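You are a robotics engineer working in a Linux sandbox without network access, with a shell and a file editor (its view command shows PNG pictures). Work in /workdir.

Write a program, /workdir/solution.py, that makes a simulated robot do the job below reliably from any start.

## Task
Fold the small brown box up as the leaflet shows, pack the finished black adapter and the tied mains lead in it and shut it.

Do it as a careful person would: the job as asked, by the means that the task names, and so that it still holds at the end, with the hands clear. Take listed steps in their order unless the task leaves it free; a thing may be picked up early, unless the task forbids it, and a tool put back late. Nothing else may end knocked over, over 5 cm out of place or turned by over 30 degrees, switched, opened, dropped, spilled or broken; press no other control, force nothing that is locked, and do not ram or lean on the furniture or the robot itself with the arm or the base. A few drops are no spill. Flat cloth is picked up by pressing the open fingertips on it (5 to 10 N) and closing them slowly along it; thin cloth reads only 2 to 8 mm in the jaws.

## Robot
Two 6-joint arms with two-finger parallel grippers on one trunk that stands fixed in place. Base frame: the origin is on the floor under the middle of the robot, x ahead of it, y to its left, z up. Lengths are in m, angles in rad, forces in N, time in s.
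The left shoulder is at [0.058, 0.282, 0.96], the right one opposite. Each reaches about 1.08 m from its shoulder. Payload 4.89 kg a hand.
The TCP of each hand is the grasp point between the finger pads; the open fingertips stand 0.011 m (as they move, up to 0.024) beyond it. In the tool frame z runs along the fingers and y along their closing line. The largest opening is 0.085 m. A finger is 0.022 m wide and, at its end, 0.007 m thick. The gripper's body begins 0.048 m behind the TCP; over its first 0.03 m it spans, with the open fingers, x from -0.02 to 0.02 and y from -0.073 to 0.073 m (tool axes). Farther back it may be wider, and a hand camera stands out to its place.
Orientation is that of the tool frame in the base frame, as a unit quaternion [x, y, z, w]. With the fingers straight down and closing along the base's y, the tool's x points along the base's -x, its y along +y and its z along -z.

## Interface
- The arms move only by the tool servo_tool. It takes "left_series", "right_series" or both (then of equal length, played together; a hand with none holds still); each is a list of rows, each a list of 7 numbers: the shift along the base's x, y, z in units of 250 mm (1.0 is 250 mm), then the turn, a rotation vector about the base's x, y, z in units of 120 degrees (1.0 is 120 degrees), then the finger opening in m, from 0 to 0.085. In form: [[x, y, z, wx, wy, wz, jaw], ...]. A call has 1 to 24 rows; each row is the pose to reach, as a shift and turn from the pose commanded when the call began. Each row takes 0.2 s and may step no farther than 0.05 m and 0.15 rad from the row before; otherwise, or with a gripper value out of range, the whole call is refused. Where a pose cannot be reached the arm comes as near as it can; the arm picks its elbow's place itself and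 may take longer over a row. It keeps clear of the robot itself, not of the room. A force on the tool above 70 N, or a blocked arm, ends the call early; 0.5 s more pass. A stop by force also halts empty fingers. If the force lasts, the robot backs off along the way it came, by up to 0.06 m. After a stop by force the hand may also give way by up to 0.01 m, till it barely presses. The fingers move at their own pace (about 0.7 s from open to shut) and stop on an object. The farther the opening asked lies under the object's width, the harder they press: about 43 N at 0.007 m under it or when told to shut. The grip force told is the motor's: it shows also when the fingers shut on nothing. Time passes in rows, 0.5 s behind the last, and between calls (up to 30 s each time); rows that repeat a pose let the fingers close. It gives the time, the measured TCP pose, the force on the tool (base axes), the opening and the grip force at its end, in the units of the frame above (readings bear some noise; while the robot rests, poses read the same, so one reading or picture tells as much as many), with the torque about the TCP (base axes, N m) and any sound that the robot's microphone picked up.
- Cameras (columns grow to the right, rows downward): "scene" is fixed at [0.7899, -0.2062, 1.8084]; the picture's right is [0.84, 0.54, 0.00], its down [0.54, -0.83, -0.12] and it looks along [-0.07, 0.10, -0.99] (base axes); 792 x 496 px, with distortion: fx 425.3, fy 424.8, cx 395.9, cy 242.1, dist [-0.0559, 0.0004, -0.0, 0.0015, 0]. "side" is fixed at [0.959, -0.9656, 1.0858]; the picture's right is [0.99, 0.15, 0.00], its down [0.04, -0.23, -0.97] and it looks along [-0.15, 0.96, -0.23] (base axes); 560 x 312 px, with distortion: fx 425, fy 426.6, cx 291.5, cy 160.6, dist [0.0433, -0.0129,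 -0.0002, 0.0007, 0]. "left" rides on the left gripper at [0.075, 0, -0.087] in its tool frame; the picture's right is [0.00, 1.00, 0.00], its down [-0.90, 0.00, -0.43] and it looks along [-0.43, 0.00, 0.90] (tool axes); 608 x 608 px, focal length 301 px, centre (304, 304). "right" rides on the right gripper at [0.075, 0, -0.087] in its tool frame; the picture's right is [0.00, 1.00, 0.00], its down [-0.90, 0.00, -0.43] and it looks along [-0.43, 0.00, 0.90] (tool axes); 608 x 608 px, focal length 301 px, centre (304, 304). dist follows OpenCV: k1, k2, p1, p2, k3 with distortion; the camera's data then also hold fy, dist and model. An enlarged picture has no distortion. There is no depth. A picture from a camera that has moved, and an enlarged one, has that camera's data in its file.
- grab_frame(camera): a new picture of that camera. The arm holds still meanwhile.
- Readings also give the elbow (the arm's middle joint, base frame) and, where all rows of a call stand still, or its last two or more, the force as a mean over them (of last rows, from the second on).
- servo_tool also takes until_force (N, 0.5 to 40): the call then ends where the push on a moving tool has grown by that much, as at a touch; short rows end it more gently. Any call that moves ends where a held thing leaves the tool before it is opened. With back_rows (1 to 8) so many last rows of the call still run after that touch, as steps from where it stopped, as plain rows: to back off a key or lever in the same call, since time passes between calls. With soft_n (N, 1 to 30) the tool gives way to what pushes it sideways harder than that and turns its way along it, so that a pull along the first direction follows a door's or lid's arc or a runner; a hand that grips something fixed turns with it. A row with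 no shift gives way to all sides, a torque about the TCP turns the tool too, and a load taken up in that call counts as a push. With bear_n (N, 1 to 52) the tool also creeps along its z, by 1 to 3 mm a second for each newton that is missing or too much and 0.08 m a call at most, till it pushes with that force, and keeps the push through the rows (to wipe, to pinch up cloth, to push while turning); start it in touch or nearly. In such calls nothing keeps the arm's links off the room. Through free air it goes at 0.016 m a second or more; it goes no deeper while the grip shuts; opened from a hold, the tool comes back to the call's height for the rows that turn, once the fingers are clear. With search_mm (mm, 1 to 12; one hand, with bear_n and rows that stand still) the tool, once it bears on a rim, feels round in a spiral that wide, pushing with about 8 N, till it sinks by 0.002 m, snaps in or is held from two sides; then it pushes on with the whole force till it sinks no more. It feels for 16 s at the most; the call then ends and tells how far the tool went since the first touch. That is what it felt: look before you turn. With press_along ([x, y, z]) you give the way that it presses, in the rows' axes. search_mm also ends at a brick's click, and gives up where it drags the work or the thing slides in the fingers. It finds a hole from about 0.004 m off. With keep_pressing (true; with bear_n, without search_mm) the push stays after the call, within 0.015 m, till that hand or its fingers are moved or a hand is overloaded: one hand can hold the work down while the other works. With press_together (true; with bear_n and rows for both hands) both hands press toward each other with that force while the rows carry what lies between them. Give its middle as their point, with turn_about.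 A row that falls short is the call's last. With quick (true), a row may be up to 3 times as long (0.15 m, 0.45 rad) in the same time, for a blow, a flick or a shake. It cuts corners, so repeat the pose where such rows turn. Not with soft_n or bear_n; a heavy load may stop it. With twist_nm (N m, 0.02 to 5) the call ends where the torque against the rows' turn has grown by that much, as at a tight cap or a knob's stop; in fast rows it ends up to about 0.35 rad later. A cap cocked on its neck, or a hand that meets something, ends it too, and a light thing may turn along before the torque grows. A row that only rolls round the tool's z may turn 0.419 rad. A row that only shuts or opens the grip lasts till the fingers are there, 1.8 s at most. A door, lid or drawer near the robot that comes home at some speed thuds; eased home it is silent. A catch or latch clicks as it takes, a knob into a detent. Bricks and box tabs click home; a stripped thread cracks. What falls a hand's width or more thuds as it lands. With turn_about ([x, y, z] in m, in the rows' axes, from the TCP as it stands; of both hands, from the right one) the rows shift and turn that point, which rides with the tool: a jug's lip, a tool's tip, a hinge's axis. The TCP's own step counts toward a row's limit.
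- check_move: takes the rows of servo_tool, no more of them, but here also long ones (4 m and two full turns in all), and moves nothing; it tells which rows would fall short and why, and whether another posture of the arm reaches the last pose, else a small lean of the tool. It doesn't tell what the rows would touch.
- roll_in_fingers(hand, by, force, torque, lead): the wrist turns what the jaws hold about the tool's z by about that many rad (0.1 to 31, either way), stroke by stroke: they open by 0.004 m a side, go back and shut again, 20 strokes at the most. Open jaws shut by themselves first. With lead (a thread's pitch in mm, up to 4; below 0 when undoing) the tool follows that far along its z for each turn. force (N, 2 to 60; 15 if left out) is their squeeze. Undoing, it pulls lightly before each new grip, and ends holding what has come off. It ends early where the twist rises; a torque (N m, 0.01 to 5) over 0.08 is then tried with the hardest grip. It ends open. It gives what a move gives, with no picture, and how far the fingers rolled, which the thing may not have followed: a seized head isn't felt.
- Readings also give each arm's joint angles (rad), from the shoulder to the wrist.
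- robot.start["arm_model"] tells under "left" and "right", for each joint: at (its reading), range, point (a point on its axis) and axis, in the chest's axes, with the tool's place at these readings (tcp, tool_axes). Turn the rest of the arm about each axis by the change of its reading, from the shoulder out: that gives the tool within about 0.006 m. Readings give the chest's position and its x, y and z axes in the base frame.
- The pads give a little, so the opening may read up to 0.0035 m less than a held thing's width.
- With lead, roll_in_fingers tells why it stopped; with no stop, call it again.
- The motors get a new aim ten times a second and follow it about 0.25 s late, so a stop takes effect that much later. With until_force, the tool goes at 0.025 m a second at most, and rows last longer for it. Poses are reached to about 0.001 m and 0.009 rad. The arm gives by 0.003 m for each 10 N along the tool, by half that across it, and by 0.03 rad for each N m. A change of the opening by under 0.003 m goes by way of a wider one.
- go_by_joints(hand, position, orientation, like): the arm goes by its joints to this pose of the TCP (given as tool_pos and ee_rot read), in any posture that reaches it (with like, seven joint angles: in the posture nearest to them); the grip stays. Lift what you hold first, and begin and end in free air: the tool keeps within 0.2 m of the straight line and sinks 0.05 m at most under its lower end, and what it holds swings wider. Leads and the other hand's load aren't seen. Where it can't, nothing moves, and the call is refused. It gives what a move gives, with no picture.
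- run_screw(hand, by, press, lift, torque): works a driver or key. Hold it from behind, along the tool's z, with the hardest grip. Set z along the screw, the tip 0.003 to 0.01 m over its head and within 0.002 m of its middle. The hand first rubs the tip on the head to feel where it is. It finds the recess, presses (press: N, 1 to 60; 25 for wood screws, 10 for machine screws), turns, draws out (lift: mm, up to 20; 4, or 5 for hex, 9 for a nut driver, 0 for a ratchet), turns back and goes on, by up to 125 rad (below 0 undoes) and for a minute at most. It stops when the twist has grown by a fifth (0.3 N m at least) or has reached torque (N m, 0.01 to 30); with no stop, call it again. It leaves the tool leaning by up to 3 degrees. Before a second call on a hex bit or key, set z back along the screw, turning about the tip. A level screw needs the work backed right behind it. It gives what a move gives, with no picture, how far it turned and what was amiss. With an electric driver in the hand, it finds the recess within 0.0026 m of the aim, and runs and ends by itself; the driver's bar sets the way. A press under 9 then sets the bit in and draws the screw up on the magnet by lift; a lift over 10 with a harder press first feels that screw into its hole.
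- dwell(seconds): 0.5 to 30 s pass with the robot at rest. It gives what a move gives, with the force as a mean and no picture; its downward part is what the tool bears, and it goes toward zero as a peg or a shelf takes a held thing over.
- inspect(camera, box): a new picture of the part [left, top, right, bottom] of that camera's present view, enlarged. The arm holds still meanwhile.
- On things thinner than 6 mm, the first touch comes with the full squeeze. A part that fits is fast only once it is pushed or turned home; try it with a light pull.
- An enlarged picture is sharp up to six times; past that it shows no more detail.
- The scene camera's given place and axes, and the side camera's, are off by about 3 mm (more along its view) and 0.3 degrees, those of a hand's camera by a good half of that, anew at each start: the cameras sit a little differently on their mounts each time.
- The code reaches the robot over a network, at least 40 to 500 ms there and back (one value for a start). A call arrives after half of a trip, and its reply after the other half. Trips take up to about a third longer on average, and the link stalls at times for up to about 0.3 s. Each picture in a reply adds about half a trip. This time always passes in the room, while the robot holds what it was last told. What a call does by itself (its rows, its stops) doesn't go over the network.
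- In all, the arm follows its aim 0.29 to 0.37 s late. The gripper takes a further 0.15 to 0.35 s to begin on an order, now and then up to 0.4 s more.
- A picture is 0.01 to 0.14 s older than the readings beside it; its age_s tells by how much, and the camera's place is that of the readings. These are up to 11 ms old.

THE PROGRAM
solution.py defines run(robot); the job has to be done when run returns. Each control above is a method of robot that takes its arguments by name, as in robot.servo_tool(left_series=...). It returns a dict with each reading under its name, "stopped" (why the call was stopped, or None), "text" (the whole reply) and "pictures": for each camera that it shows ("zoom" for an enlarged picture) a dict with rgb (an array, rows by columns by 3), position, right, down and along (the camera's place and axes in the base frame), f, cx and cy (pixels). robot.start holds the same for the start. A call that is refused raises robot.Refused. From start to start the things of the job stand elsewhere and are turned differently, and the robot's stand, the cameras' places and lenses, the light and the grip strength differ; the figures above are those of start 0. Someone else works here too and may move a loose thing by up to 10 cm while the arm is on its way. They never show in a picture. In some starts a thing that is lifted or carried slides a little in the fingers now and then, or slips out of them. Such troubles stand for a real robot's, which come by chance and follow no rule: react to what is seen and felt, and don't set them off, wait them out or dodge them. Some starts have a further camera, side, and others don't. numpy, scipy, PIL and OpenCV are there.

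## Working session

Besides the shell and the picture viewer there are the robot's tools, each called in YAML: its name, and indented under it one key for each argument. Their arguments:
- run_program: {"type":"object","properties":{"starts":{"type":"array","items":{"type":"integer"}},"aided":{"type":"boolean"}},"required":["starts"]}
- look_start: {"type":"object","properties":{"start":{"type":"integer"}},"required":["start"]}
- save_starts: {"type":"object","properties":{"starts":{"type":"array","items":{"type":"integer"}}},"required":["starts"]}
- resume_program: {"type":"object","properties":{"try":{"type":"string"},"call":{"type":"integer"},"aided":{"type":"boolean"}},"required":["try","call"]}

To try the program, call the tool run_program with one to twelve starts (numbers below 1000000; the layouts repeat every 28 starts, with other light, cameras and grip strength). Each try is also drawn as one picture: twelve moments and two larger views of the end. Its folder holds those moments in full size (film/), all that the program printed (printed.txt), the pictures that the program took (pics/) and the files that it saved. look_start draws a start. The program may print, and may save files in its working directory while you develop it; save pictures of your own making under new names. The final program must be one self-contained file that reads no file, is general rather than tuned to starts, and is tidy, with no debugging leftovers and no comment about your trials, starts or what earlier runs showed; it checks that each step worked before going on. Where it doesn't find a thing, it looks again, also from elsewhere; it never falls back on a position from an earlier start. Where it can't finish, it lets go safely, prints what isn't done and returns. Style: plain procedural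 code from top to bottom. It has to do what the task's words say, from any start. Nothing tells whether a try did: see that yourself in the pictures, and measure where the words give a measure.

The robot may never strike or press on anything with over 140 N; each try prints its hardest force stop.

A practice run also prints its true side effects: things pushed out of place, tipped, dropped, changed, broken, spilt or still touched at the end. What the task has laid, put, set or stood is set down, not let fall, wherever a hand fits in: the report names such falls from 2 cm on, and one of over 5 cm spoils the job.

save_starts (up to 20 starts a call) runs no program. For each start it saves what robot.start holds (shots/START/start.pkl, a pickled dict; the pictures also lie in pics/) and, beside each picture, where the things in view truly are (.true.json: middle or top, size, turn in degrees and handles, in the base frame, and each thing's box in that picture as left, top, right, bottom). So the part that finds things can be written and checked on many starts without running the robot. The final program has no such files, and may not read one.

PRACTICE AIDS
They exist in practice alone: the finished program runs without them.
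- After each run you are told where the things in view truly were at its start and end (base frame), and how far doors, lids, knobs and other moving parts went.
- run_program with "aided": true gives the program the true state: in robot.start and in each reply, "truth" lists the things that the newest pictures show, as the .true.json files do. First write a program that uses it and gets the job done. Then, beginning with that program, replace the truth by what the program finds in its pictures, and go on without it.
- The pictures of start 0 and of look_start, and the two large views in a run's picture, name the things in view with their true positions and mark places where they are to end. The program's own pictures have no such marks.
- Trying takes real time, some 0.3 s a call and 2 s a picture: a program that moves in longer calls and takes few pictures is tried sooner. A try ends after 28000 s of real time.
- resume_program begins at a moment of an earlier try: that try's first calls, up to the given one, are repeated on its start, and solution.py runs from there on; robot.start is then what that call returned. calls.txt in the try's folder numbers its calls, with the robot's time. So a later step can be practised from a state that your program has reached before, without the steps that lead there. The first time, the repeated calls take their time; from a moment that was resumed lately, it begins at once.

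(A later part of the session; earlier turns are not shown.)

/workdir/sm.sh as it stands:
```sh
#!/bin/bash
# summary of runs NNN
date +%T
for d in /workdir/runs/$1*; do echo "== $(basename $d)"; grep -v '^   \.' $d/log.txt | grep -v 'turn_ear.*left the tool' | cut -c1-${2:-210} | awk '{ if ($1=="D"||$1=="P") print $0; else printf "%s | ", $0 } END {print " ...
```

```bash
cd /workdir && ./sm.sh 027 220; wc -l parts/*.py dev.py
```

```text
18:46:30
== 027_start17
S  1.00 [ 1.8 0.7 -0. ] | S  1.00 [ 0. -0.3 -0.1] | S  1.00 [-0.2 -0.5 -0.1] RS=95(95) RF=-37(-37) RB=-37(-36) | D 64 fold up the right side
S  0.99 [-0.3 -0. -0.2] LS=96(95) LF=-40(-41) LB=-40(-41) | D 112 fold up the left side
S  0.99 [ 0.1 -0.1 -0.1] LS=92(91) LF=90(90) | D 156 turn in the left front ear
S  0.98 [ 0.5 -0.1 -0.1] RS=92(92) RF=89(90) | D 199 turn in the right front ear
   ! 80 221 f>turn_ear  l [-52.1 46. 33.3] F[2.7 4.2 3.9] j1.9 LB=111 left hand out of reach, approached as far as the arm can: row 16 (row 16: joint 6 at its end (1 is at the shoulder); short by 0.0 m and 0.07 rad) | P Trouble as I tried to turn in the left back ear: an arm fell short of its aim
S  0.99 [ 0.3 -0.3 -0. ] LS=80(80) LB=58(60) |    ! 93 256 f>turn_ear  l [-53.6 45.2 32.7] F[-0.8 0.2 0. ] j2.2 LB=134 left hand out of reach, approached as far as the arm can: row 16 (row 16: joint 6 at its end (1 is at the shoulder); short by 0.001 m and 0.07 rad) | P Trouble as I tried to turn in the left back ear: an arm fell short of its aim
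S  0.95 [ 0.1 -0.4 -0.1] LS=78(78) LB=76(72) |    ! 106 292 f>turn_ear  l [-52.5 45. 33.5] F[ 0.6 0.2 -0.2] j1.7 LS=78 LB=133 left hand out of reach, approached as far as the arm can: row 16 (row 16: joint 6 at its end (1 is at the shoulder); short by 0.001 m and 0.0 | P Trouble as I tried to turn in the left back ear: an arm fell short of its aim
S  0.98 [ 0. -0.2 -0. ] LS=78(78) LB=79(73) |    ! 119 327 f>turn_ear  l [-52.2 44.9 32.3] F[-0.7 -0.2 -1. ] j2.9 LB=133 left hand out of reach, approached as far as the arm can: row 16 (row 16: joint 6 at its end (1 is at the shoulder); short by 0.001 m and 0.07 ra | P Trouble as I tried to turn in the left back ear: an arm fell short of its aim
S  0.97 [-0.3 -0.3 -0.1] LS=78(78) LB=81(73) | P Stopped: could not turn in the left back ear. Not done: turn in the left back ear, turn in the right back ear, roll the front wall over the ears, raise the back wall, lay the lid back, fold up the left wing, fold up th

== 027_start23
S  0.89 [-0.6 -1.5 -0.1] | S  1.00 [ 0.3 0. -0. ] | C lead True [0. 1. 0.] | S  0.99 [-0.8 0.5 -0.2] LS=95(95) LF=-38(-39) LB=-38(-38) | D 70 fold up the left side
B slid to [170.  30. -12.] | S  0.93 [ 0. -0.2 -0. ] | S  0.97 [-0.7 -0.4 -0.1] RS=96(95) RF=-41(-41) RB=-41(-41) | D 132 fold up the right side
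S  0.99 [-0.3 -0.4 0. ] LS=92(91) LF=90(90) | D 175 turn in the left front ear
   ! 76 196 f>turn_ear  r [ 49.4 -50.4 34.6] F[-4.1 4.6 4.5] j2.2 RF=103 right hand out of reach, approached as far as the arm can: row 15 (row 15: joint 6 at its end (1 is at the shoulder); short by 0.003 m and 0.07 rad | P Trouble as I tried to turn in the right front ear: an arm fell short of its aim
S  0.98 [-0.2 -0.5 0. ] RS=86(86) RF=56(59) |    ! 89 230 f>turn_ear  r [ 50.8 -51.1 30.9] F[0.1 0.4 0.1] j2.6 RF=128 right hand out of reach, approached as far as the arm can: row 15 (row 15: joint 6 at its end (1 is at the shoulder); short by 0.003 m and 0.07 rad) | P Trouble as I tried to turn in the right front ear: an arm fell short of its aim
S  0.98 [-0.6 0.2 -0.1] RS=85(85) RF=65(58) | C lead True [-0.  1.  0.] | T lead left [ -96.  315. -129.] | S  0.95 [-0.5 -0. -0.1] |    ! 114 288 f>turn_ear  r [ 51.4 -49.2 33.1] F[ 0.2 -0.8 0.6] j2.7 RF=131 right hand out of reach, approached as far as the arm can: row 16 (row 16: joint 6 at its end (1 is at the shoulder); short by 0.006 m and 0.14 r | P Trouble as I tried to turn in the right front ear: an arm fell short of its aim
S  0.98 [-0.5 0.2 -0. ] RS=85(85) RF=70(58) |    ! 127 322 f>turn_ear  r [ 50.2 -48.9 33. ] F[-0.7 -0.6 0.3] j2.0 RF=130 right hand out of reach, approached as far as the arm can: row 16 (row 16: joint 6 at its end (1 is at the shoulder); short by 0.005 m and 0.087  | P Trouble as I tried to turn in the right front ear: an arm fell short of its aim
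S  0.99 [-0.1 -0.1 -0.1] RS=85(85) RF=72(60) | P Stopped: could not turn in the right front ear. Not done: turn in the right front ear, turn in the left back ear, turn in the right back ear, roll the front wall over the ears, raise the back wall, lay the lid back, fo

== 027_start8
S  0.95 [ 0.4 0.6 -0. ] | S  1.00 [ 0.3 0.2 -0. ] | C lead True [-0. -0.  0.] | S  0.99 [-0.1 0.2 -0.1] LS=96(97) LF=-42(-42) LB=-42(-44) | D 68 fold up the left side
S  0.99 [-0.3 0.2 -0.1] RS=95(95) RF=-36(-37) RB=-36(-37) | D 109 fold up the right side
S  1.00 [-0.5 0.3 -0.2] LS=92(92) LF=89(90) | D 151 turn in the left front ear
S  0.99 [ 0.3 0.3 -0. ] RS=91(91) RF=90(90) | D 194 turn in the right front ear
B slid to [160.  90. -12.] | S  0.99 [-0.4 0.2 0. ] | S  0.93 [-0.4 0.6 0. ] LS=90(90) LB=89(90) | D 257 turn in the left back ear
S  0.97 [-0.4 0.2 -0. ] RS=92(91) RB=93(90) | D 299 turn in the right back ear
P Trouble as I tried to roll the front wall over the ears: the tabs did not click into the floor
S  0.87 [-0.5 0.4 0. ] FW=2(42) WT=3(1) IW=77(1) |    ! 146 382 roll_front_wall>scoop  r [ -0.8 -195. -0.3] F[ 0.2 -0.4 -0.2] j0.0  stopped in row 4 (right hand): the force on the tool passed its limit at 70 N (the readings are from after the stop); the commanded pose is | P Trouble as I tried to roll the front wall over the ears: stopped in row 4 (right hand): the force on the tool passed its limit at 70 N (the readings are from after the stop); the commanded pose is now the measured one
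S  0.87 [0.1 0.7 0. ] FW=2(42) WT=3(1) IW=77(1) | P Trouble as I tried to roll the front wall over the ears: the tabs did not click into the floor
S  0.85 [-0.2 0.8 0. ] FW=1(42) WT=3(0) IW=82(2) | P Trouble as I tried to roll the front wall over the ears: the tabs did not click into the floor
S  0.86 [ 0.2 0.1 -0. ] FW=2(42) WT=3(1) IW=82(2) | P Stopped: could not roll the front wall over the ears. Not done: roll the front wall over the ears, raise the back wall, lay the lid back, fold up the left wing, fold up the right wing, fold up the flap, stand the lid u

  163 parts/10_geometry.py
  110 parts/20_arm.py
  167 parts/30_motion.py
  257 parts/40_vision.py
  144 parts/50_survey.py
  261 parts/60_folding.py
  110 parts/70_carrying.py
  217 parts/80_planning.py
   11 parts/90_run.py
   73 dev.py
 1513 total
```

```bash
cd /workdir && cat parts/10_geometry.py parts/20_arm.py parts/30_motion.py
```

```text
"""Fold the mailer box, pack the adapter and the mains lead in it, and shut it.

Lengths are in mm and angles in degrees, except where the robot is called.
Frames are 4 x 4 matrices; a hand's pose is a pair (frame of the TCP, jaw opening).
Box frame:   origin under the middle of the box's floor, y toward the lid, z up.
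Bench frame: origin on the bench's front edge, x toward the leaflet, y to the left, z up.
"""
import re
from functools import partial
from itertools import product
from types import SimpleNamespace

import cv2
import numpy as np
from scipy import ndimage
from scipy.optimize import least_squares
from scipy.spatial.distance import cdist
from scipy.spatial.transform import Rotation

HANDS = ("left", "right")
OTHER = {"left": "right", "right": "left"}
LEFTWARD = {"left": 1, "right": -1}

job = SimpleNamespace()  # all that is known about the robot and the work; run() fills it


class Setback(Exception):
    """A move, a look or a step went wrong."""


# ---------------------------------------------------------------- frames

def shift(x=0.0, y=0.0, z=0.0):
    frame = np.eye(4)
    frame[:3, 3] = x, y, z
    return frame


def turn(axis, angle):
    i, j = {"x": (1, 2), "y": (2, 0), "z": (0, 1)}[axis]
    frame = np.eye(4)
    frame[i, i], frame[j, i] = polar(1.0, angle)
    frame[j, j], frame[i, j] = frame[i, i], -frame[j, i]
    return frame


def turn_by_vector(vector):
    frame = np.eye(4)
    frame[:3, :3] = Rotation.from_rotvec(vector, degrees=True).as_matrix()
    return frame


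def turn_between(first, second):
    """Rotation vector that takes the axes of the first frame to those of the second."""
    return Rotation.from_matrix(second[:3, :3] @ first[:3, :3].T).as_rotvec(degrees=True)


def polar(radius, angle):
    return radius * np.cos(np.radians(angle)), radius * np.sin(np.radians(angle))


def heading(vector):
    return np.degrees(np.arctan2(vector[1], vector[0]))


def wrap(angle, period=360.0):
    return (angle + period / 2) % period - period / 2


def placed(x, y, yaw, z=0.0):
    return shift(x, y, z) @ turn("z", yaw)


def carry(frame, points):
    return np.asarray(points, float) @ frame[:3, :3].T + frame[:3, 3]


def within(outer, frame):
    """x, y and yaw of a frame as seen from another."""
    relative = np.linalg.inv(outer) @ frame
    return relative[0, 3], relative[1, 3], heading(relative[:, 0])


def lifted(points, z):
    points = np.asarray(points, float)
    return np.concatenate([points, np.full(points.shape[:-1] + (1,), z)], axis=-1)


def rectangle(x0, x1, y0, y1):
    return np.array([(x0, y0), (x1, y0), (x1, y1), (x0, y1)], float)


# ---------------------------------------------------------------- the box's cutting pattern

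CARD = 1.5
BLANK_MIDDLE = 52.0


def cutting_pattern():
    """For each panel: the panel it hangs on, its hinge frame (x points outward), its outline."""
    panels = {
        "floor": (None, np.eye(4), rectangle(-86, 86, -62.2, 62.2)),
        "front wall": ("floor", placed(0, -62.2, -90), rectangle(-86, 86, -117.9, -62.2)),
        "wall top": ("front wall", placed(0, -117.9, -90), rectangle(-85, 85, -122.8, -117.9)),
        "inner wall": ("wall top", placed(0, -122.8, -90),
                       np.array([(-81, -178.6), (81, -178.6), (84, -122.8), (-84, -122.8)])),
        "back wall": ("floor", placed(0, 62.2, 90), rectangle(-86, 86, 62.2, 118.2)),
        "lid": ("back wall", placed(0, 118.2, 90), rectangle(-83, 83, 118.2, 235.4)),
        "flap": ("lid", placed(0, 235.4, 90),
                 np.array([(-78.5, 235.4), (78.5, 235.4), (66.5, 284.5), (-66.5, 284.5)])),
    }
    ear = np.array([(88, 60), (141, 60), (141, 100), (131, 120), (88, 120)])
    wing = np.array([(83, 123.5), (92, 125), (102, 131.5), (113, 144), (131.5, 175),
                     (131.5, 212), (83, 230.5)])
    for side, x in (("left", -1), ("right", 1)):
        outward = 90 - 90 * x
        panels[f"{side} side"] = ("floor", placed(86 * x, 0, outward),
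                                  rectangle(86 * x, 142 * x, -60, 60))
        panels[f"{side} wing"] = ("lid", placed(82.5 * x, 194, outward), wing * (x, 1))
        for end, y in (("front", -1), ("back", 1)):
            panels[f"{side} {end} ear"] = (f"{side} side", placed(86 * x, 60 * y, 90 * y),
                                           ear * (x, y))
    return panels


PANELS = cutting_pattern()


def panel_frames(angles):
    """The frames that take each panel from the flat blank to its folded place."""
    frames = {None: np.eye(4)}
    for name, (parent, hinge, _) in PANELS.items():
        axis = hinge @ shift(z=CARD / 2)
        frames[name] = frames[parent] @ axis @ turn("y", -angles.get(name, 0)) @ np.linalg.inv(axis)
    return frames


def panel_outlines(box, angles):
    frames = panel_frames(angles)
    return [carry(box @ frames[name], lifted(PANELS[name][2], CARD / 2)) for name in PANELS]


def rim_points(spacing):
    """Points along the panels' edges in the flat blank: their panels' numbers, places and directions."""
    found = []
    for number, (_, _, outline) in enumerate(PANELS.values()):
        for start, end in zip(outline, np.roll(outline, -1, axis=0)):
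            length = np.linalg.norm(end - start)
            found += [(number, start + (end - start) * distance / length, (end - start) / length)
                      for distance in np.arange(3, length - 2, spacing)]
    numbers, places, directions = map(np.array, zip(*found))
    return numbers, lifted(places, CARD / 2), lifted(directions, 0)


FINE_RIM, COARSE_RIM = rim_points(4), rim_points(25)


def folded(box, angles, numbers, points):
    """Where points of the flat blank, on the panels with these numbers, are in the folded box."""
    frames = (box @ np.array(list(panel_frames(angles).values())[1:]))[numbers]
    return np.einsum("nij,nj->ni", frames[:, :3, :3], points) + frames[:, :3, 3]


# ---------------------------------------------------------------- hands and arms

UPPER_ARM, FOREARM, WRIST_ASIDE, WRIST_AHEAD, WRIST_TO_TCP = 425.0, 392.0, 134.0, 100.0, 242.0
HALF_FINGER = 11.0
LEAFLET_LEAN, LEAFLET_WIDTH, LEAFLET_HEIGHT, WALL_DISTANCE = 20.0, 425.0, 290.0, 520.0


def tip_length(jaw):
    """How far the fingertips stand beyond the TCP; they swing forward as the jaws close."""
    return 11 + 0.93 * (np.sqrt(57.15 ** 2 - (jaw / 2 - 4.9) ** 2) - 43)


def hand_pose(frame, point, camera, lean=0.0, toward=0.0, jaw=0.0, corner=(0.0, 0.0)):
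    """The pose that puts the fingertips, or a corner of them (tool x, y), on a point of a frame.

    The hand points down with its camera at the heading `camera`, and its wrist leans over by
    `lean` to the heading `toward`."""
    tilt = turn("z", toward) @ turn("y", lean) @ turn("z", camera - toward) @ turn("x", 180)
    return frame @ shift(*point) @ tilt @ shift(-corner[0], -corner[1], -tip_length(jaw)), jaw


def tip_of(pose):
    return carry(pose[0], (0, 0, tip_length(pose[1])))


def raised(pose, height):
    return shift(z=height) @ pose[0], pose[1]


def with_jaw(pose, jaw):
    return pose[0], jaw


def beads(start, end, radius, count):
    """A limb as a row of spheres (x, y, z, radius)."""
    return lifted(start + np.outer(np.arange(count) / (count - 1), end - start), radius)


def gap_between(first, second):
    return (cdist(first[:, :3], second[:, :3]) - first[:, 3:] - second[:, 3]).min()


def arm_shape(hand, pose):
    """The arm at a pose as spheres, and how much room its own build leaves it there."""
    across, closing, along, tcp = pose[0][:3].T
    shoulder, side, up = job.shoulder[hand], -LEFTWARD[hand], np.array([0, 0, 1.0])
    wrist = tcp - WRIST_TO_TCP * along
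    distance = max(np.hypot(*(wrist - shoulder)[:2]), WRIST_ASIDE)
    pan = heading(wrist - shoulder) - side * np.degrees(np.arcsin(WRIST_ASIDE / distance))
    ahead, inward = lifted([polar(1, pan), polar(side, pan + 90)], 0)
    pivot = (along @ ahead) * up - along[2] * ahead
    pivot /= np.linalg.norm(pivot)
    forearm_end = wrist - WRIST_AHEAD * pivot - WRIST_ASIDE * inward
    span = np.array([ahead, up]) @ (forearm_end - shoulder)
    length = np.linalg.norm(span)
    cosine = (UPPER_ARM ** 2 + length ** 2 - FOREARM ** 2) / (2 * UPPER_ARM * length)
    out, high = polar(UPPER_ARM, heading(span) + np.degrees(np.arccos(np.clip(cosine, -1, 1))))
    elbow = shoulder + out * ahead + high * up
    near = np.vstack([beads(shoulder - 160 * up, shoulder + 20 * up, 65, 4),
                      beads(shoulder + 40 * inward, shoulder + 158 * inward, 60, 4),
                      beads(shoulder + 138 * inward, elbow + 138 * inward, 50, 10)])
    middle = np.vstack([beads(elbow + 27 * inward, elbow + 147 * inward, 58, 4),
                        beads(elbow + 7 * inward, forearm_end + 7 * inward, 42, 10)])
    knuckle, finger = (40 + pose[1] / 8) * closing, pose[1] / 2 * closing
    far = np.vstack([beads(forearm_end - 13 * inward, forearm_end + 134 * inward, 42, 5),
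                     beads(wrist - 70 * pivot, wrist + 10 * pivot, 42, 3),
                     beads(wrist - 20 * along, wrist + 155 * along, 42, 6),
                     beads(tcp - 110 * along + 45 * across, tcp - 92 * along + 78 * across, 22, 2),
                     beads(tcp - 65 * along + knuckle, tcp + finger, 20, 3),
                     beads(tcp - 65 * along - knuckle, tcp - finger, 20, 3)])
    roll = np.degrees(np.arccos(np.clip(-across @ pivot, -1, 1)))
    room = min(UPPER_ARM + FOREARM - 8 - length, length - 130, 3 * (172 - roll),
               gap_between(near, far) - 22)
    return np.vstack([near, middle, far]), room


def room_at_back(spheres):
    """How far an arm stays from the leaflet and from the wall behind it."""
    x, y, z = carry(np.linalg.inv(job.leaflet), spheres[:, :3]).T
    cosine, sine = polar(1, LEAFLET_LEAN)
    off = [np.maximum(z * sine - x * cosine, 0), np.maximum(abs(y) - LEAFLET_WIDTH / 2, 0),
           np.maximum(z - LEAFLET_HEIGHT, 0)]
    to_wall = WALL_DISTANCE - carry(np.linalg.inv(job.bench), spheres[:, :3])[:, 0]
    return (np.minimum(np.linalg.norm(off, axis=0), to_wall) - spheres[:, 3]).min()


def room_for(hand, poses, other_pose=None):
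    """The least room that an arm has over some poses; below zero it can't take them."""
    rooms = []
    other = arm_shape(OTHER[hand], other_pose)[0] if other_pose else None
    for pose in poses:
        spheres, room = arm_shape(hand, pose)
        rooms += [room, room_at_back(spheres) + 10]
        if other_pose:
            rooms.append(gap_between(spheres, other) + 8)
    return min(rooms)


def first_with_room(choices, room_of, wanted):
    """The first of some choices that has the room wanted, else the roomiest; and its room."""
    best = (None, -np.inf)
    for choice in choices:
        room = room_of(choice)
        if room >= wanted:
            return choice, room
        if room > best[1]:
            best = choice, room
    return best


# ---------------------------------------------------------------- moving

ROW_STEP, ROW_TURN, ROWS_A_CALL = 42.0, 8.3, 24


def measured_pose(hand):
    frame = shift(*np.multiply(job.reading[f"{hand}_tool_pos"], 1000))
    frame[:3, :3] = Rotation.from_quat(job.reading[f"{hand}_ee_rot"]).as_matrix()
    return frame, float(np.clip(job.reading[f"{hand}_gripper_width"] * 1000, 0, 85))


def force_on(hand):
    return np.array(job.reading[f"{hand}_contact_force"])


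def between(first, second, share):
    frame = turn_by_vector(share * turn_between(first, second)) @ first
    frame[:3, 3] = first[:3, 3] + share * (second[:3, 3] - first[:3, 3])
    return frame


def cut_into_rows(paths, step):
    """Rows {hand: pose} that take the hands through their paths, pose by pose together."""
    rows, last = [], {hand: job.aim[hand] for hand in paths}
    for index in range(max(map(len, paths.values()))):
        goal = {hand: path[min(index, len(path) - 1)] for hand, path in paths.items()}
        count = 1 + int(max(max(np.linalg.norm((goal[hand][0] - last[hand][0])[:3, 3]) / step,
                                np.linalg.norm(turn_between(last[hand][0], goal[hand][0])) / ROW_TURN)
                            for hand in paths))
        rows += [{hand: (between(last[hand][0], goal[hand][0], (part + 1) / count), goal[hand][1])
                  for hand in paths} for part in range(count)]
        last = goal
    return rows


def servo_row(origin, pose):
    return [*((pose[0] - origin[0])[:3, 3] / 250).tolist(),
            *(turn_between(origin[0], pose[0]) / 120).tolist(), float(pose[1]) / 1000]


def follow(paths, step=ROW_STEP, rest=0, **options):
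    """Take one or both hands through lists of poses; tells whether an awaited touch ended the move.

    Card that leaves the jaws is no reason to stop; a thing that is being carried is."""
    rows = cut_into_rows(paths, step)
    rows += rows[-1:] * rest
    while rows:
        batch = rows[:ROWS_A_CALL]
        series = {f"{hand}_series": [servo_row(job.aim[hand], row[hand]) for row in batch] for hand in paths}
        job.reading = job.robot.servo_tool(**series, **options)
        job.clicked |= "click" in job.reading["text"]
        stopped = job.reading["stopped"]
        number = re.search(r"row (\d+)", stopped or "")
        done = min(int(number[1]), len(batch)) if number else len(batch)
        job.aim.update(batch[done - 1])
        if not stopped and max(map(miss_of, paths)) < 20:
            rows = rows[done:]
            continue
        for hand in paths:
            take_aim(hand)
        if not stopped:
            raise Setback("an arm fell short of its aim")
        if "as much as was asked" in stopped:
            return True
        if job.load or "left the tool" not in stopped:
            raise Setback(stopped)
        rows = rows[max(done - 1, 1):]
    return False


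def move(hand, *poses, **options):
    return follow({hand: poses}, **options)


def wait(seconds):
    job.reading = job.robot.dwell(seconds=seconds)


def miss_of(hand):
    return np.linalg.norm((measured_pose(hand)[0] - job.aim[hand][0])[:3, 3])


def take_aim(hand, trust=1.0):
    """Reckon the next moves from where the hand is, more than from where it was sent."""
    job.aim[hand] = between(job.aim[hand][0], measured_pose(hand)[0], trust), job.aim[hand][1]


def lower_until_touch(hand, pose, force, beyond):
    """Lower a hand to a pose and so far beyond it; gives how far above the pose it came to rest."""
    move(hand, raised(pose, -beyond), until_force=force, step=4)
    return measured_pose(hand)[0][2, 3] - pose[0][2, 3]


def set_jaw(hand, jaw):
    move(hand, with_jaw(job.aim[hand], jaw), rest=3)


def lean_and_roll(hand, pose):
    """A pose's lean as a rotation vector, and its camera's heading on the wrist's own range."""
    along = pose[0][:3, 2]
    lean = np.array([*polar(np.degrees(np.arccos(np.clip(-along[2], -1, 1))), heading(-along) + 90), 0])
    camera = heading((turn_by_vector(-lean) @ pose[0])[:, 0])
    wrist = carry(pose[0], (0, 0, -WRIST_TO_TCP))
    homeward = 180 + heading(wrist - job.shoulder[hand])
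    homeward += LEFTWARD[hand] * heading((np.hypot(*(wrist - job.shoulder[hand])[:2]), WRIST_ASIDE))
    return np.r_[lean, homeward + wrap(camera - homeward)]


def box_shape(box):
    return lifted(folded(box, job.angles, *COARSE_RIM[:2]), 0)


def thing_shape(name, frame):
    thing = THINGS[name]
    ends = [(end - np.sign(end) * thing.width / 3, 0, thing.height - thing.width / 2) for end in thing.ends]
    return beads(*carry(frame, ends), thing.width / 2 + 3, 6)


def over(spheres, pose):
    """A pose, raised as far as a hand and its load need to pass over what lies near it."""
    tip = tip_of(pose)
    near = spheres[np.linalg.norm(spheres[:, :2] - tip[:2], axis=1) < 115 + spheres[:, 3]]
    return raised(pose, max((near[:, 2] + near[:, 3]).max(initial=job.bench[2, 3]) + 30 - tip[2], 0))


def routes(goals, bow, work):
    """For each hand the poses on a bowed line to its goal, all of them over the work."""
    ends = {hand: [np.r_[tip_of(pose), lean_and_roll(hand, pose)] for pose in (job.aim[hand], goal)]
            for hand, goal in goals.items()}
    count = 1 + int(max(max((np.linalg.norm((end - start)[:3]) + 2 * np.linalg.norm(bow)) / (ROW_STEP - 3),
                            np.linalg.norm((end - start)[3:]) / (ROW_TURN - 0.5))
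                        for start, end in ends.values()))
    paths = {hand: [over(work, job.aim[hand])] for hand in goals}
    for share, (hand, (start, end)) in product(np.arange(1, count + 1) / count, ends.items()):
        state = start + share * (end - start)
        aside = np.sin(np.pi * share) * job.bench[:3, :3] @ np.multiply(bow, (1, LEFTWARD[hand], 1))
        frame = shift(*state[:3] + aside) @ turn_by_vector(state[3:6])
        paths[hand].append(over(work, hand_pose(frame, (0, 0, 0), state[6], jaw=goals[hand][1])))
    return paths


def room_on_the_way(paths):
    """The least room that the arms, and a thing that is carried, have along some paths."""
    rooms = []
    for poses in zip(*paths.values()):
        both = {**job.aim, **dict(zip(paths, poses))}
        for hand, pose in zip(paths, poses):
            rooms.append(room_for(hand, [pose], both[OTHER[hand]]))
            if job.load:
                rooms.append(room_at_back(beads(*carry(pose[0], [(-50, 0, 15), (50, 0, 15)]), 25, 2)))
    return min(rooms)


def travel(goals):
    """Take the hands round each other and the leaflet to their goals, or to above low ones."""
    work = np.vstack([box_shape(job.box)]
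                     + [thing_shape(name, frame) for name, frame in job.things.items() if name != job.load])
    bows = [(0, 0, 0), (0, 0, 80)] + [(*polar(size, angle), 0) for size in (70, 150) for angle in range(0, 360, 45)]
    choices = [routes(goals, bow, work) for bow in bows]
    if job.load:
        choices.sort(key=lambda paths: max(tip_of(pose)[2] for path in paths.values() for pose in path) // 25)
    at_ends = room_on_the_way({hand: [path[0], path[-1]] for hand, path in choices[0].items()})
    follow(first_with_room(choices, room_on_the_way, min(15, at_ends - 5))[0], rest=1)
    for hand in goals:
        take_aim(hand, 0.4 if miss_of(hand) < 3 else 1)
```

```bash
cd /workdir && cat parts/60_folding.py
```

```text
# ---------------------------------------------------------------- folding
# A "way" to do a step names the working hand, the poses that need room (the first is where it
# begins), and the pose in which the other hand holds the box down. Creases spring back to about
# six tenths of the angle at which they were held, so each is folded well beyond its place.

FRONT, BACK = -1, 1
SETTING_TIME = 10


def way_to(end, poses, hold, **details):
    """A way in which the hand at that end of the box works."""
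    return SimpleNamespace(hand=job.hand_at[end], poses=poses, hold=hold, **details)


def hold_pose(box, end, y, lean=40, camera=None):
    """Closed fingertips on the box's middle line, the wrist leaning to the hand's own end."""
    return hand_pose(box, (0, y, CARD + 4), job.near if camera is None else camera, lean, 90 * end)


def hold_in_tray(box):
    return hold_pose(box, FRONT, 0, 20, camera=-90)


def take_places(way):
    """Bring the working hand over its start, and hold the box down with the other."""
    holder = OTHER[way.hand]
    travel({way.hand: way.poses[0], holder: way.hold})
    if abs(lower_until_touch(holder, way.hold, 5, 8)) > 4:
        raise Setback("the holding hand did not come down on flat card")
    move(holder, raised(job.aim[holder], -7), step=4)


def edge_pose(hinge, camera, angle, radius, lean=0.0, rise=0.0):
    """Closed fingers whose inner tip edge is on an arc about a hinge; the camera is at 0 (out) or 180."""
    out, high = polar(radius, angle)
    return hand_pose(hinge, (out, 0, high + rise), camera, lean, corner=polar(-HALF_FINGER, camera))


def reach_of(panel):
    _, hinge, outline = PANELS[panel]
    return carry(np.linalg.inv(hinge), lifted(outline, 0))[:, 0].max()


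def scoop_poses(hinge, camera, reach):
    return [edge_pose(hinge, camera, 0, reach + 8), edge_pose(hinge, camera, 0, reach + 8, rise=90),
            edge_pose(hinge, camera, 32, reach, 10)]


def scoop(hand, hinge, camera, reach):
    """Get the fingertips under a flat panel: lift it by its edge, let it settle, and slip in below."""
    arc = partial(edge_pose, hinge, camera)
    move(hand, arc(0, reach + 8, -2, 5), rest=1)
    take_aim(hand)
    radius = reach - 2
    move(hand, *[arc(0, reach + 6, -2, -0.3)] * 2, arc(0, radius, -2, -0.6), step=3)
    for _ in range(4):
        outward, _, upward = force_on(hand) @ hinge[:3, :3]
        push = outward - 0.7 * max(upward, 0)
        if push > 4:
            break
        radius -= min(2, (6 - push) / 2.5)
        move(hand, arc(0, radius, -2, -0.6))
    move(hand, *[arc(angle, radius, -2, -0.8) for angle in (2, 6, 12, 20, 28, 34)])
    move(hand, arc(0, reach + 2, 0, 26), arc(0, reach + 4, 0, 12), arc(0, reach + 3, 0, 0.5), rest=1)
    move(hand, arc(8, radius + 1, 0, -6.5),
         *[arc(angle, radius + 1, lean, -7) for angle, lean in ((12, 2), (18, 5), (25, 8), (32, 10), (40, 10))],
         arc(46, reach - 10, 10), arc(55, reach - 14, 10))


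def ways_to_fold(panel, box):
    if panel.endswith("side"):
        stances = [(end, end * along, -45 * end, 40) for along in (10, 40) for end in (FRONT, BACK)]
    elif panel.endswith("wing"):
        stances = [(BACK, 0, 150, 30), (FRONT, 0, 226, 35)]
    else:
        stances = [(BACK, 0, 150, 30)]
    for (end, along, held_at, lean), camera in product(stances, (180, 0)):
        hinge = box @ shift(y=along) @ PANELS[panel][1]
        poses = scoop_poses(hinge, camera, reach_of(panel)) + [edge_pose(hinge, camera, 160, 40)]
        yield way_to(end, poses, hold_pose(box, -end, held_at, lean), hinge=hinge, camera=camera)


def fold_up(panel, farthest, way):
    """Raise a flat panel, and keep it bent over till its crease has set."""
    arc, radius = partial(edge_pose, way.hinge, way.camera), reach_of(panel) - 14
    take_places(way)
    scoop(way.hand, way.hinge, way.camera, reach_of(panel))
    move(way.hand, arc(65, radius, 8), arc(75, radius, 5), arc(85, radius, 2),
         *[arc(angle, radius, 0, 1.2) for angle in (*range(100, farthest, 12), farthest)])
    wait(SETTING_TIME)
    move(way.hand, *[arc(angle, radius) for angle in range(farthest - 15, 55, -18)], arc(55, radius, 0, 55))


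def fork_pose(box, side, end, camera, angle, jaw=2.5, lean=3.0, outward=0.0):
    """The fingers astride an ear that is turned in by an angle; side and end are +1 or -1."""
    ear = box @ shift(side * (86 + outward), end * 60, CARD / 2) @ turn("y", side * lean) @ turn("z", side * end * angle)
    return hand_pose(ear, (0, end * 38, 30), camera, jaw=jaw)


def ways_to_turn_ear(side, end, box):
    for (worker, held_at), camera in product(((end, -45 * end), (-end, 165 * end)), (90, 270)):
        fork = partial(fork_pose, box, side, end, camera)
        poses = [fork(0, 60, outward=12), raised(fork(0, 60, outward=12), 60), fork(75), fork(150)]
        yield way_to(worker, poses, hold_pose(box, -worker, held_at), fork=fork)


def turn_ear(way):
    """Take an ear loosely between the fingers, and keep it bent inward till its crease has set."""
    hand, fork = way.hand, way.fork
    take_places(way)
    if lower_until_touch(hand, way.poses[0], 6, 0) > 5:
        raise Setback("a finger came down on the ear")
    move(hand, fork(0, 40, outward=8), fork(0, 20, outward=4), fork(0), rest=1)
    move(hand, *[fork(angle) for angle in np.linspace(0, 150, 22)[1:]])
    wait(SETTING_TIME)
    move(hand, *[fork(angle) for angle in np.linspace(150, 96, 10)[1:]], fork(96, lean=-2), rest=1)
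    move(hand, fork(96, 24, lean=-2), rest=2)
    move(hand, raised(job.aim[hand], 60))


def roll_pose(box, camera, y, z, lean, jaw):
    """Open fingers that lean to the front, with the lower pad's tip at y and z."""
    return hand_pose(box, (0, y, z), camera, lean, -90, jaw, corner=(0, polar(jaw / 2, camera)[0]))


def ways_to_roll_front_wall(box):
    for camera in (job.near, job.near + 180):
        roll = partial(roll_pose, box, camera)
        poses = scoop_poses(box @ PANELS["inner wall"][1], 0, reach_of("inner wall"))
        poses += [edge_pose(box @ PANELS["front wall"][1], 0, 20, 116, 40),
                  roll(-180, 36, 60, 50), roll(-120, 36, 60, 50), roll(-63, 9, 0, 27), roll(-63, 75, 0, 20)]
        yield way_to(FRONT, poses, hold_pose(box, BACK, 45), roll=roll)


def roll_front_wall(way):
    """Raise the front wall, roll its inner half over the ears, and press its tabs into the floor."""
    hand, roll = way.hand, way.roll
    arc = partial(edge_pose, job.box @ PANELS["front wall"][1] @ shift(0.8), 0)
    job.clicked = False
    take_places(way)
    scoop(hand, job.box @ PANELS["inner wall"][1], 0, reach_of("inner wall"))
    move(hand, *[arc(angle, radius, 40) for angle, radius
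                 in ((28, 88), (35, 84), (42, 75), (52, 62), (62, 50), (75, 46), (90, 46))])
    wait(5)
    move(hand, arc(60, 46, 40), arc(20, 115, 40), roll(-180, 36, 60, 50))
    move(hand, roll(-120, 36, 60, 50), roll(-85, 44, 60, 50), roll(-63, 48, 60, 50), step=15)
    move(hand, *[roll(-63, z, lean, jaw) for z, lean, jaw in
                 ((47, 40, 50), (44, 25, 48), (38, 12, 44), (28, 0, 36), (22, 0, 32), (15, 0, 29), (9, 0, 26))],
         step=4, rest=1)
    move(hand, *[roll(-63 + (spread - jaw) / 2, 9.5, 0, jaw) for jaw, spread
                 in ((18, 22), (12, 19), (6, 15), (0, 11), (0, 7), (0, 6))], rest=3)
    move(hand, *[roll(-62.8, z, 0, 6) for z in (10, 10, 10, 8, 6, 4)])
    move(hand, *[roll(-69.8, 6, 0, 20)] * 3, roll(-69.8, 75, 0, 20))
    move(hand, roll(-60, 75, 0, 0), rest=2)
    move(hand, roll(-60, 52, 0, 0), step=3, rest=2)
    move(hand, roll(-60, 80, 0, 0))
    if not job.clicked:
        raise Setback("the tabs did not click into the floor")


def lid_pose(box, angle, radius, lean=40.0):
    """Closed fingers behind the back wall and the lid, on an arc about the back wall's foot."""
    return edge_pose(box @ PANELS["back wall"][1] @ shift(0.8), 0, angle, radius, lean)


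def ways_to_raise_back_wall(box):
    poses = scoop_poses(box @ PANELS["flap"][1], 0, reach_of("flap"))
    poses += [lid_pose(box, 12, 195, 35), lid_pose(box, 100, 197, 30), lid_pose(box, 28, 240)]
    yield way_to(BACK, poses, hold_in_tray(box))


def raise_back_wall(way):
    """Lift the lid's far end on a circle, so that the back wall comes up against the ears."""
    arc = partial(lid_pose, job.box)
    take_places(way)
    scoop(way.hand, job.box @ PANELS["flap"][1], 0, reach_of("flap"))
    move(way.hand, arc(12, 194, 35), arc(20, 195), arc(28, 196), arc(36, 197), arc(45, 197),
         *[arc(angle, 197, 30) for angle in (55, 65, 75, 85, 92, 98, 104)])
    move(way.hand, *[arc(angle, 197) for angle in (90, 75, 60, 45, 35, 28)], arc(28, 240))


def ways_to_lay_lid_back(box):
    for camera in (job.near, job.near + 180):
        poses = [hand_pose(box @ shift(y=62.2) @ turn("x", angle) @ shift(y=90) @ turn("x", -angle),
                           (0, 0, 1), camera, 10, 90) for angle in (60, 45, 30, 20, 10, 5, 0)]
        yield way_to(BACK, poses, hold_in_tray(box))


def lay_lid_back(way):
    """Lay the lid on the bench again, where its wings and its flap can be creased."""
    take_places(way)
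    move(way.hand, *way.poses, step=12)
    wait(SETTING_TIME)
    move(way.hand, *way.poses[::-2])


def flap_pose(box, camera, angle, jaw, up_the_flap=25):
    """The fingers astride the raised flap, with the back wall and the lid lifted by an angle."""
    out, high = polar(up_the_flap, 73)
    return hand_pose(box @ shift(0, 62.2, CARD / 2) @ turn("x", angle), (0, 173.2 + out, high), camera, 17, 90, jaw)


def closing_pose(box, angle):
    """Closed fingers on the outside of the lid, which is bent over the upright back wall by an angle."""
    return hand_pose(box, carry(shift(0, 62.2, 56.75) @ turn("x", angle), (0, 0.75, 76)), 90, 35, 90,
                     corner=(-HALF_FINGER, 0))


def lifting_poses(box):
    """From under the half-raised lid till the back wall stands upright."""
    arc = [lid_pose(box, angle, radius) for angle, radius
           in ((15, 156), (25, 156), (35, 156), (45, 156), (55, 156), (65, 150), (75, 142), (83, 136))]
    return arc + [closing_pose(box, 0)]


def ways_to_stand_lid_up(box):
    for camera in (job.near, job.near + 180):
        flap = partial(flap_pose, box, camera)
        poses = [flap(3, 40, 70), flap(3, 40), flap(50, 25), lid_pose(box, 33, 272, 20),
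                 lid_pose(box, 8, 209), lid_pose(box, 15, 240), closing_pose(box, 0)]
        yield way_to(BACK, poses, hold_in_tray(box), flap=flap)


def stand_lid_up(way):
    """Lift the lid by its flap till the fingers fit under it, and then push it upright."""
    hand, flap, arc = way.hand, way.flap, partial(lid_pose, job.box)
    take_places(way)
    move(hand, flap(3, 40, 70), flap(3, 40), step=20)
    move(hand, flap(3, 2.5), rest=3)
    move(hand, *[flap(angle, 2.5) for angle in range(8, 51, 7)], rest=5)
    move(hand, *[flap(50, 25)] * 3, flap(50, 25, 65))
    move(hand, arc(33, 272, 20), arc(8, 209), arc(6, 183), arc(7, 156), *lifting_poses(job.box))
    move(hand, *lifting_poses(job.box)[::-1], arc(15, 240))


def guide_pose(box, y, z):
    """Closed fingers ahead of the front wall, with their upper tip edge at y and z."""
    return hand_pose(box, (0, y, z), -90, 35, -90, corner=(-HALF_FINGER, 0))


def ways_to_shut(box):
    poses = [lid_pose(box, 15, 240), lid_pose(box, 15, 156), closing_pose(box, 70)]
    yield way_to(BACK, poses, guide_pose(box, -52, 75))


def shut_lid(way):
    """Bend the lid over while the other hand steers its flap in behind the front wall."""
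    closer, guider = way.hand, OTHER[way.hand]
    lid, guide = partial(closing_pose, job.box), partial(guide_pose, job.box)
    travel({closer: way.poses[0], guider: guide(-80, 45)})
    follow({closer: way.poses[:2], guider: [guide(-80, 45), guide(-64, 45)]}, step=25)
    move(closer, *lifting_poses(job.box), *[lid(angle) for angle in range(6, 63, 8)])
    move(guider, guide(-85, 55), guide(-85, 72), guide(-78, 90), guide(-66, 87), guide(-57, 80), guide(-49.5, 77.5))
    follow({closer: [lid(64), lid(66), lid(68), lid(70)],
            guider: [guide(-50.5, 76), guide(-51.5, 75), guide(-52.5, 74), guide(-54, 74),
                     guide(-70, 74), guide(-110, 90)]})
    move(closer, lid(76), lid(82), step=4)
    wait(3)
    move(closer, raised(lid(82), 12), raised(lid(82), 50))
```

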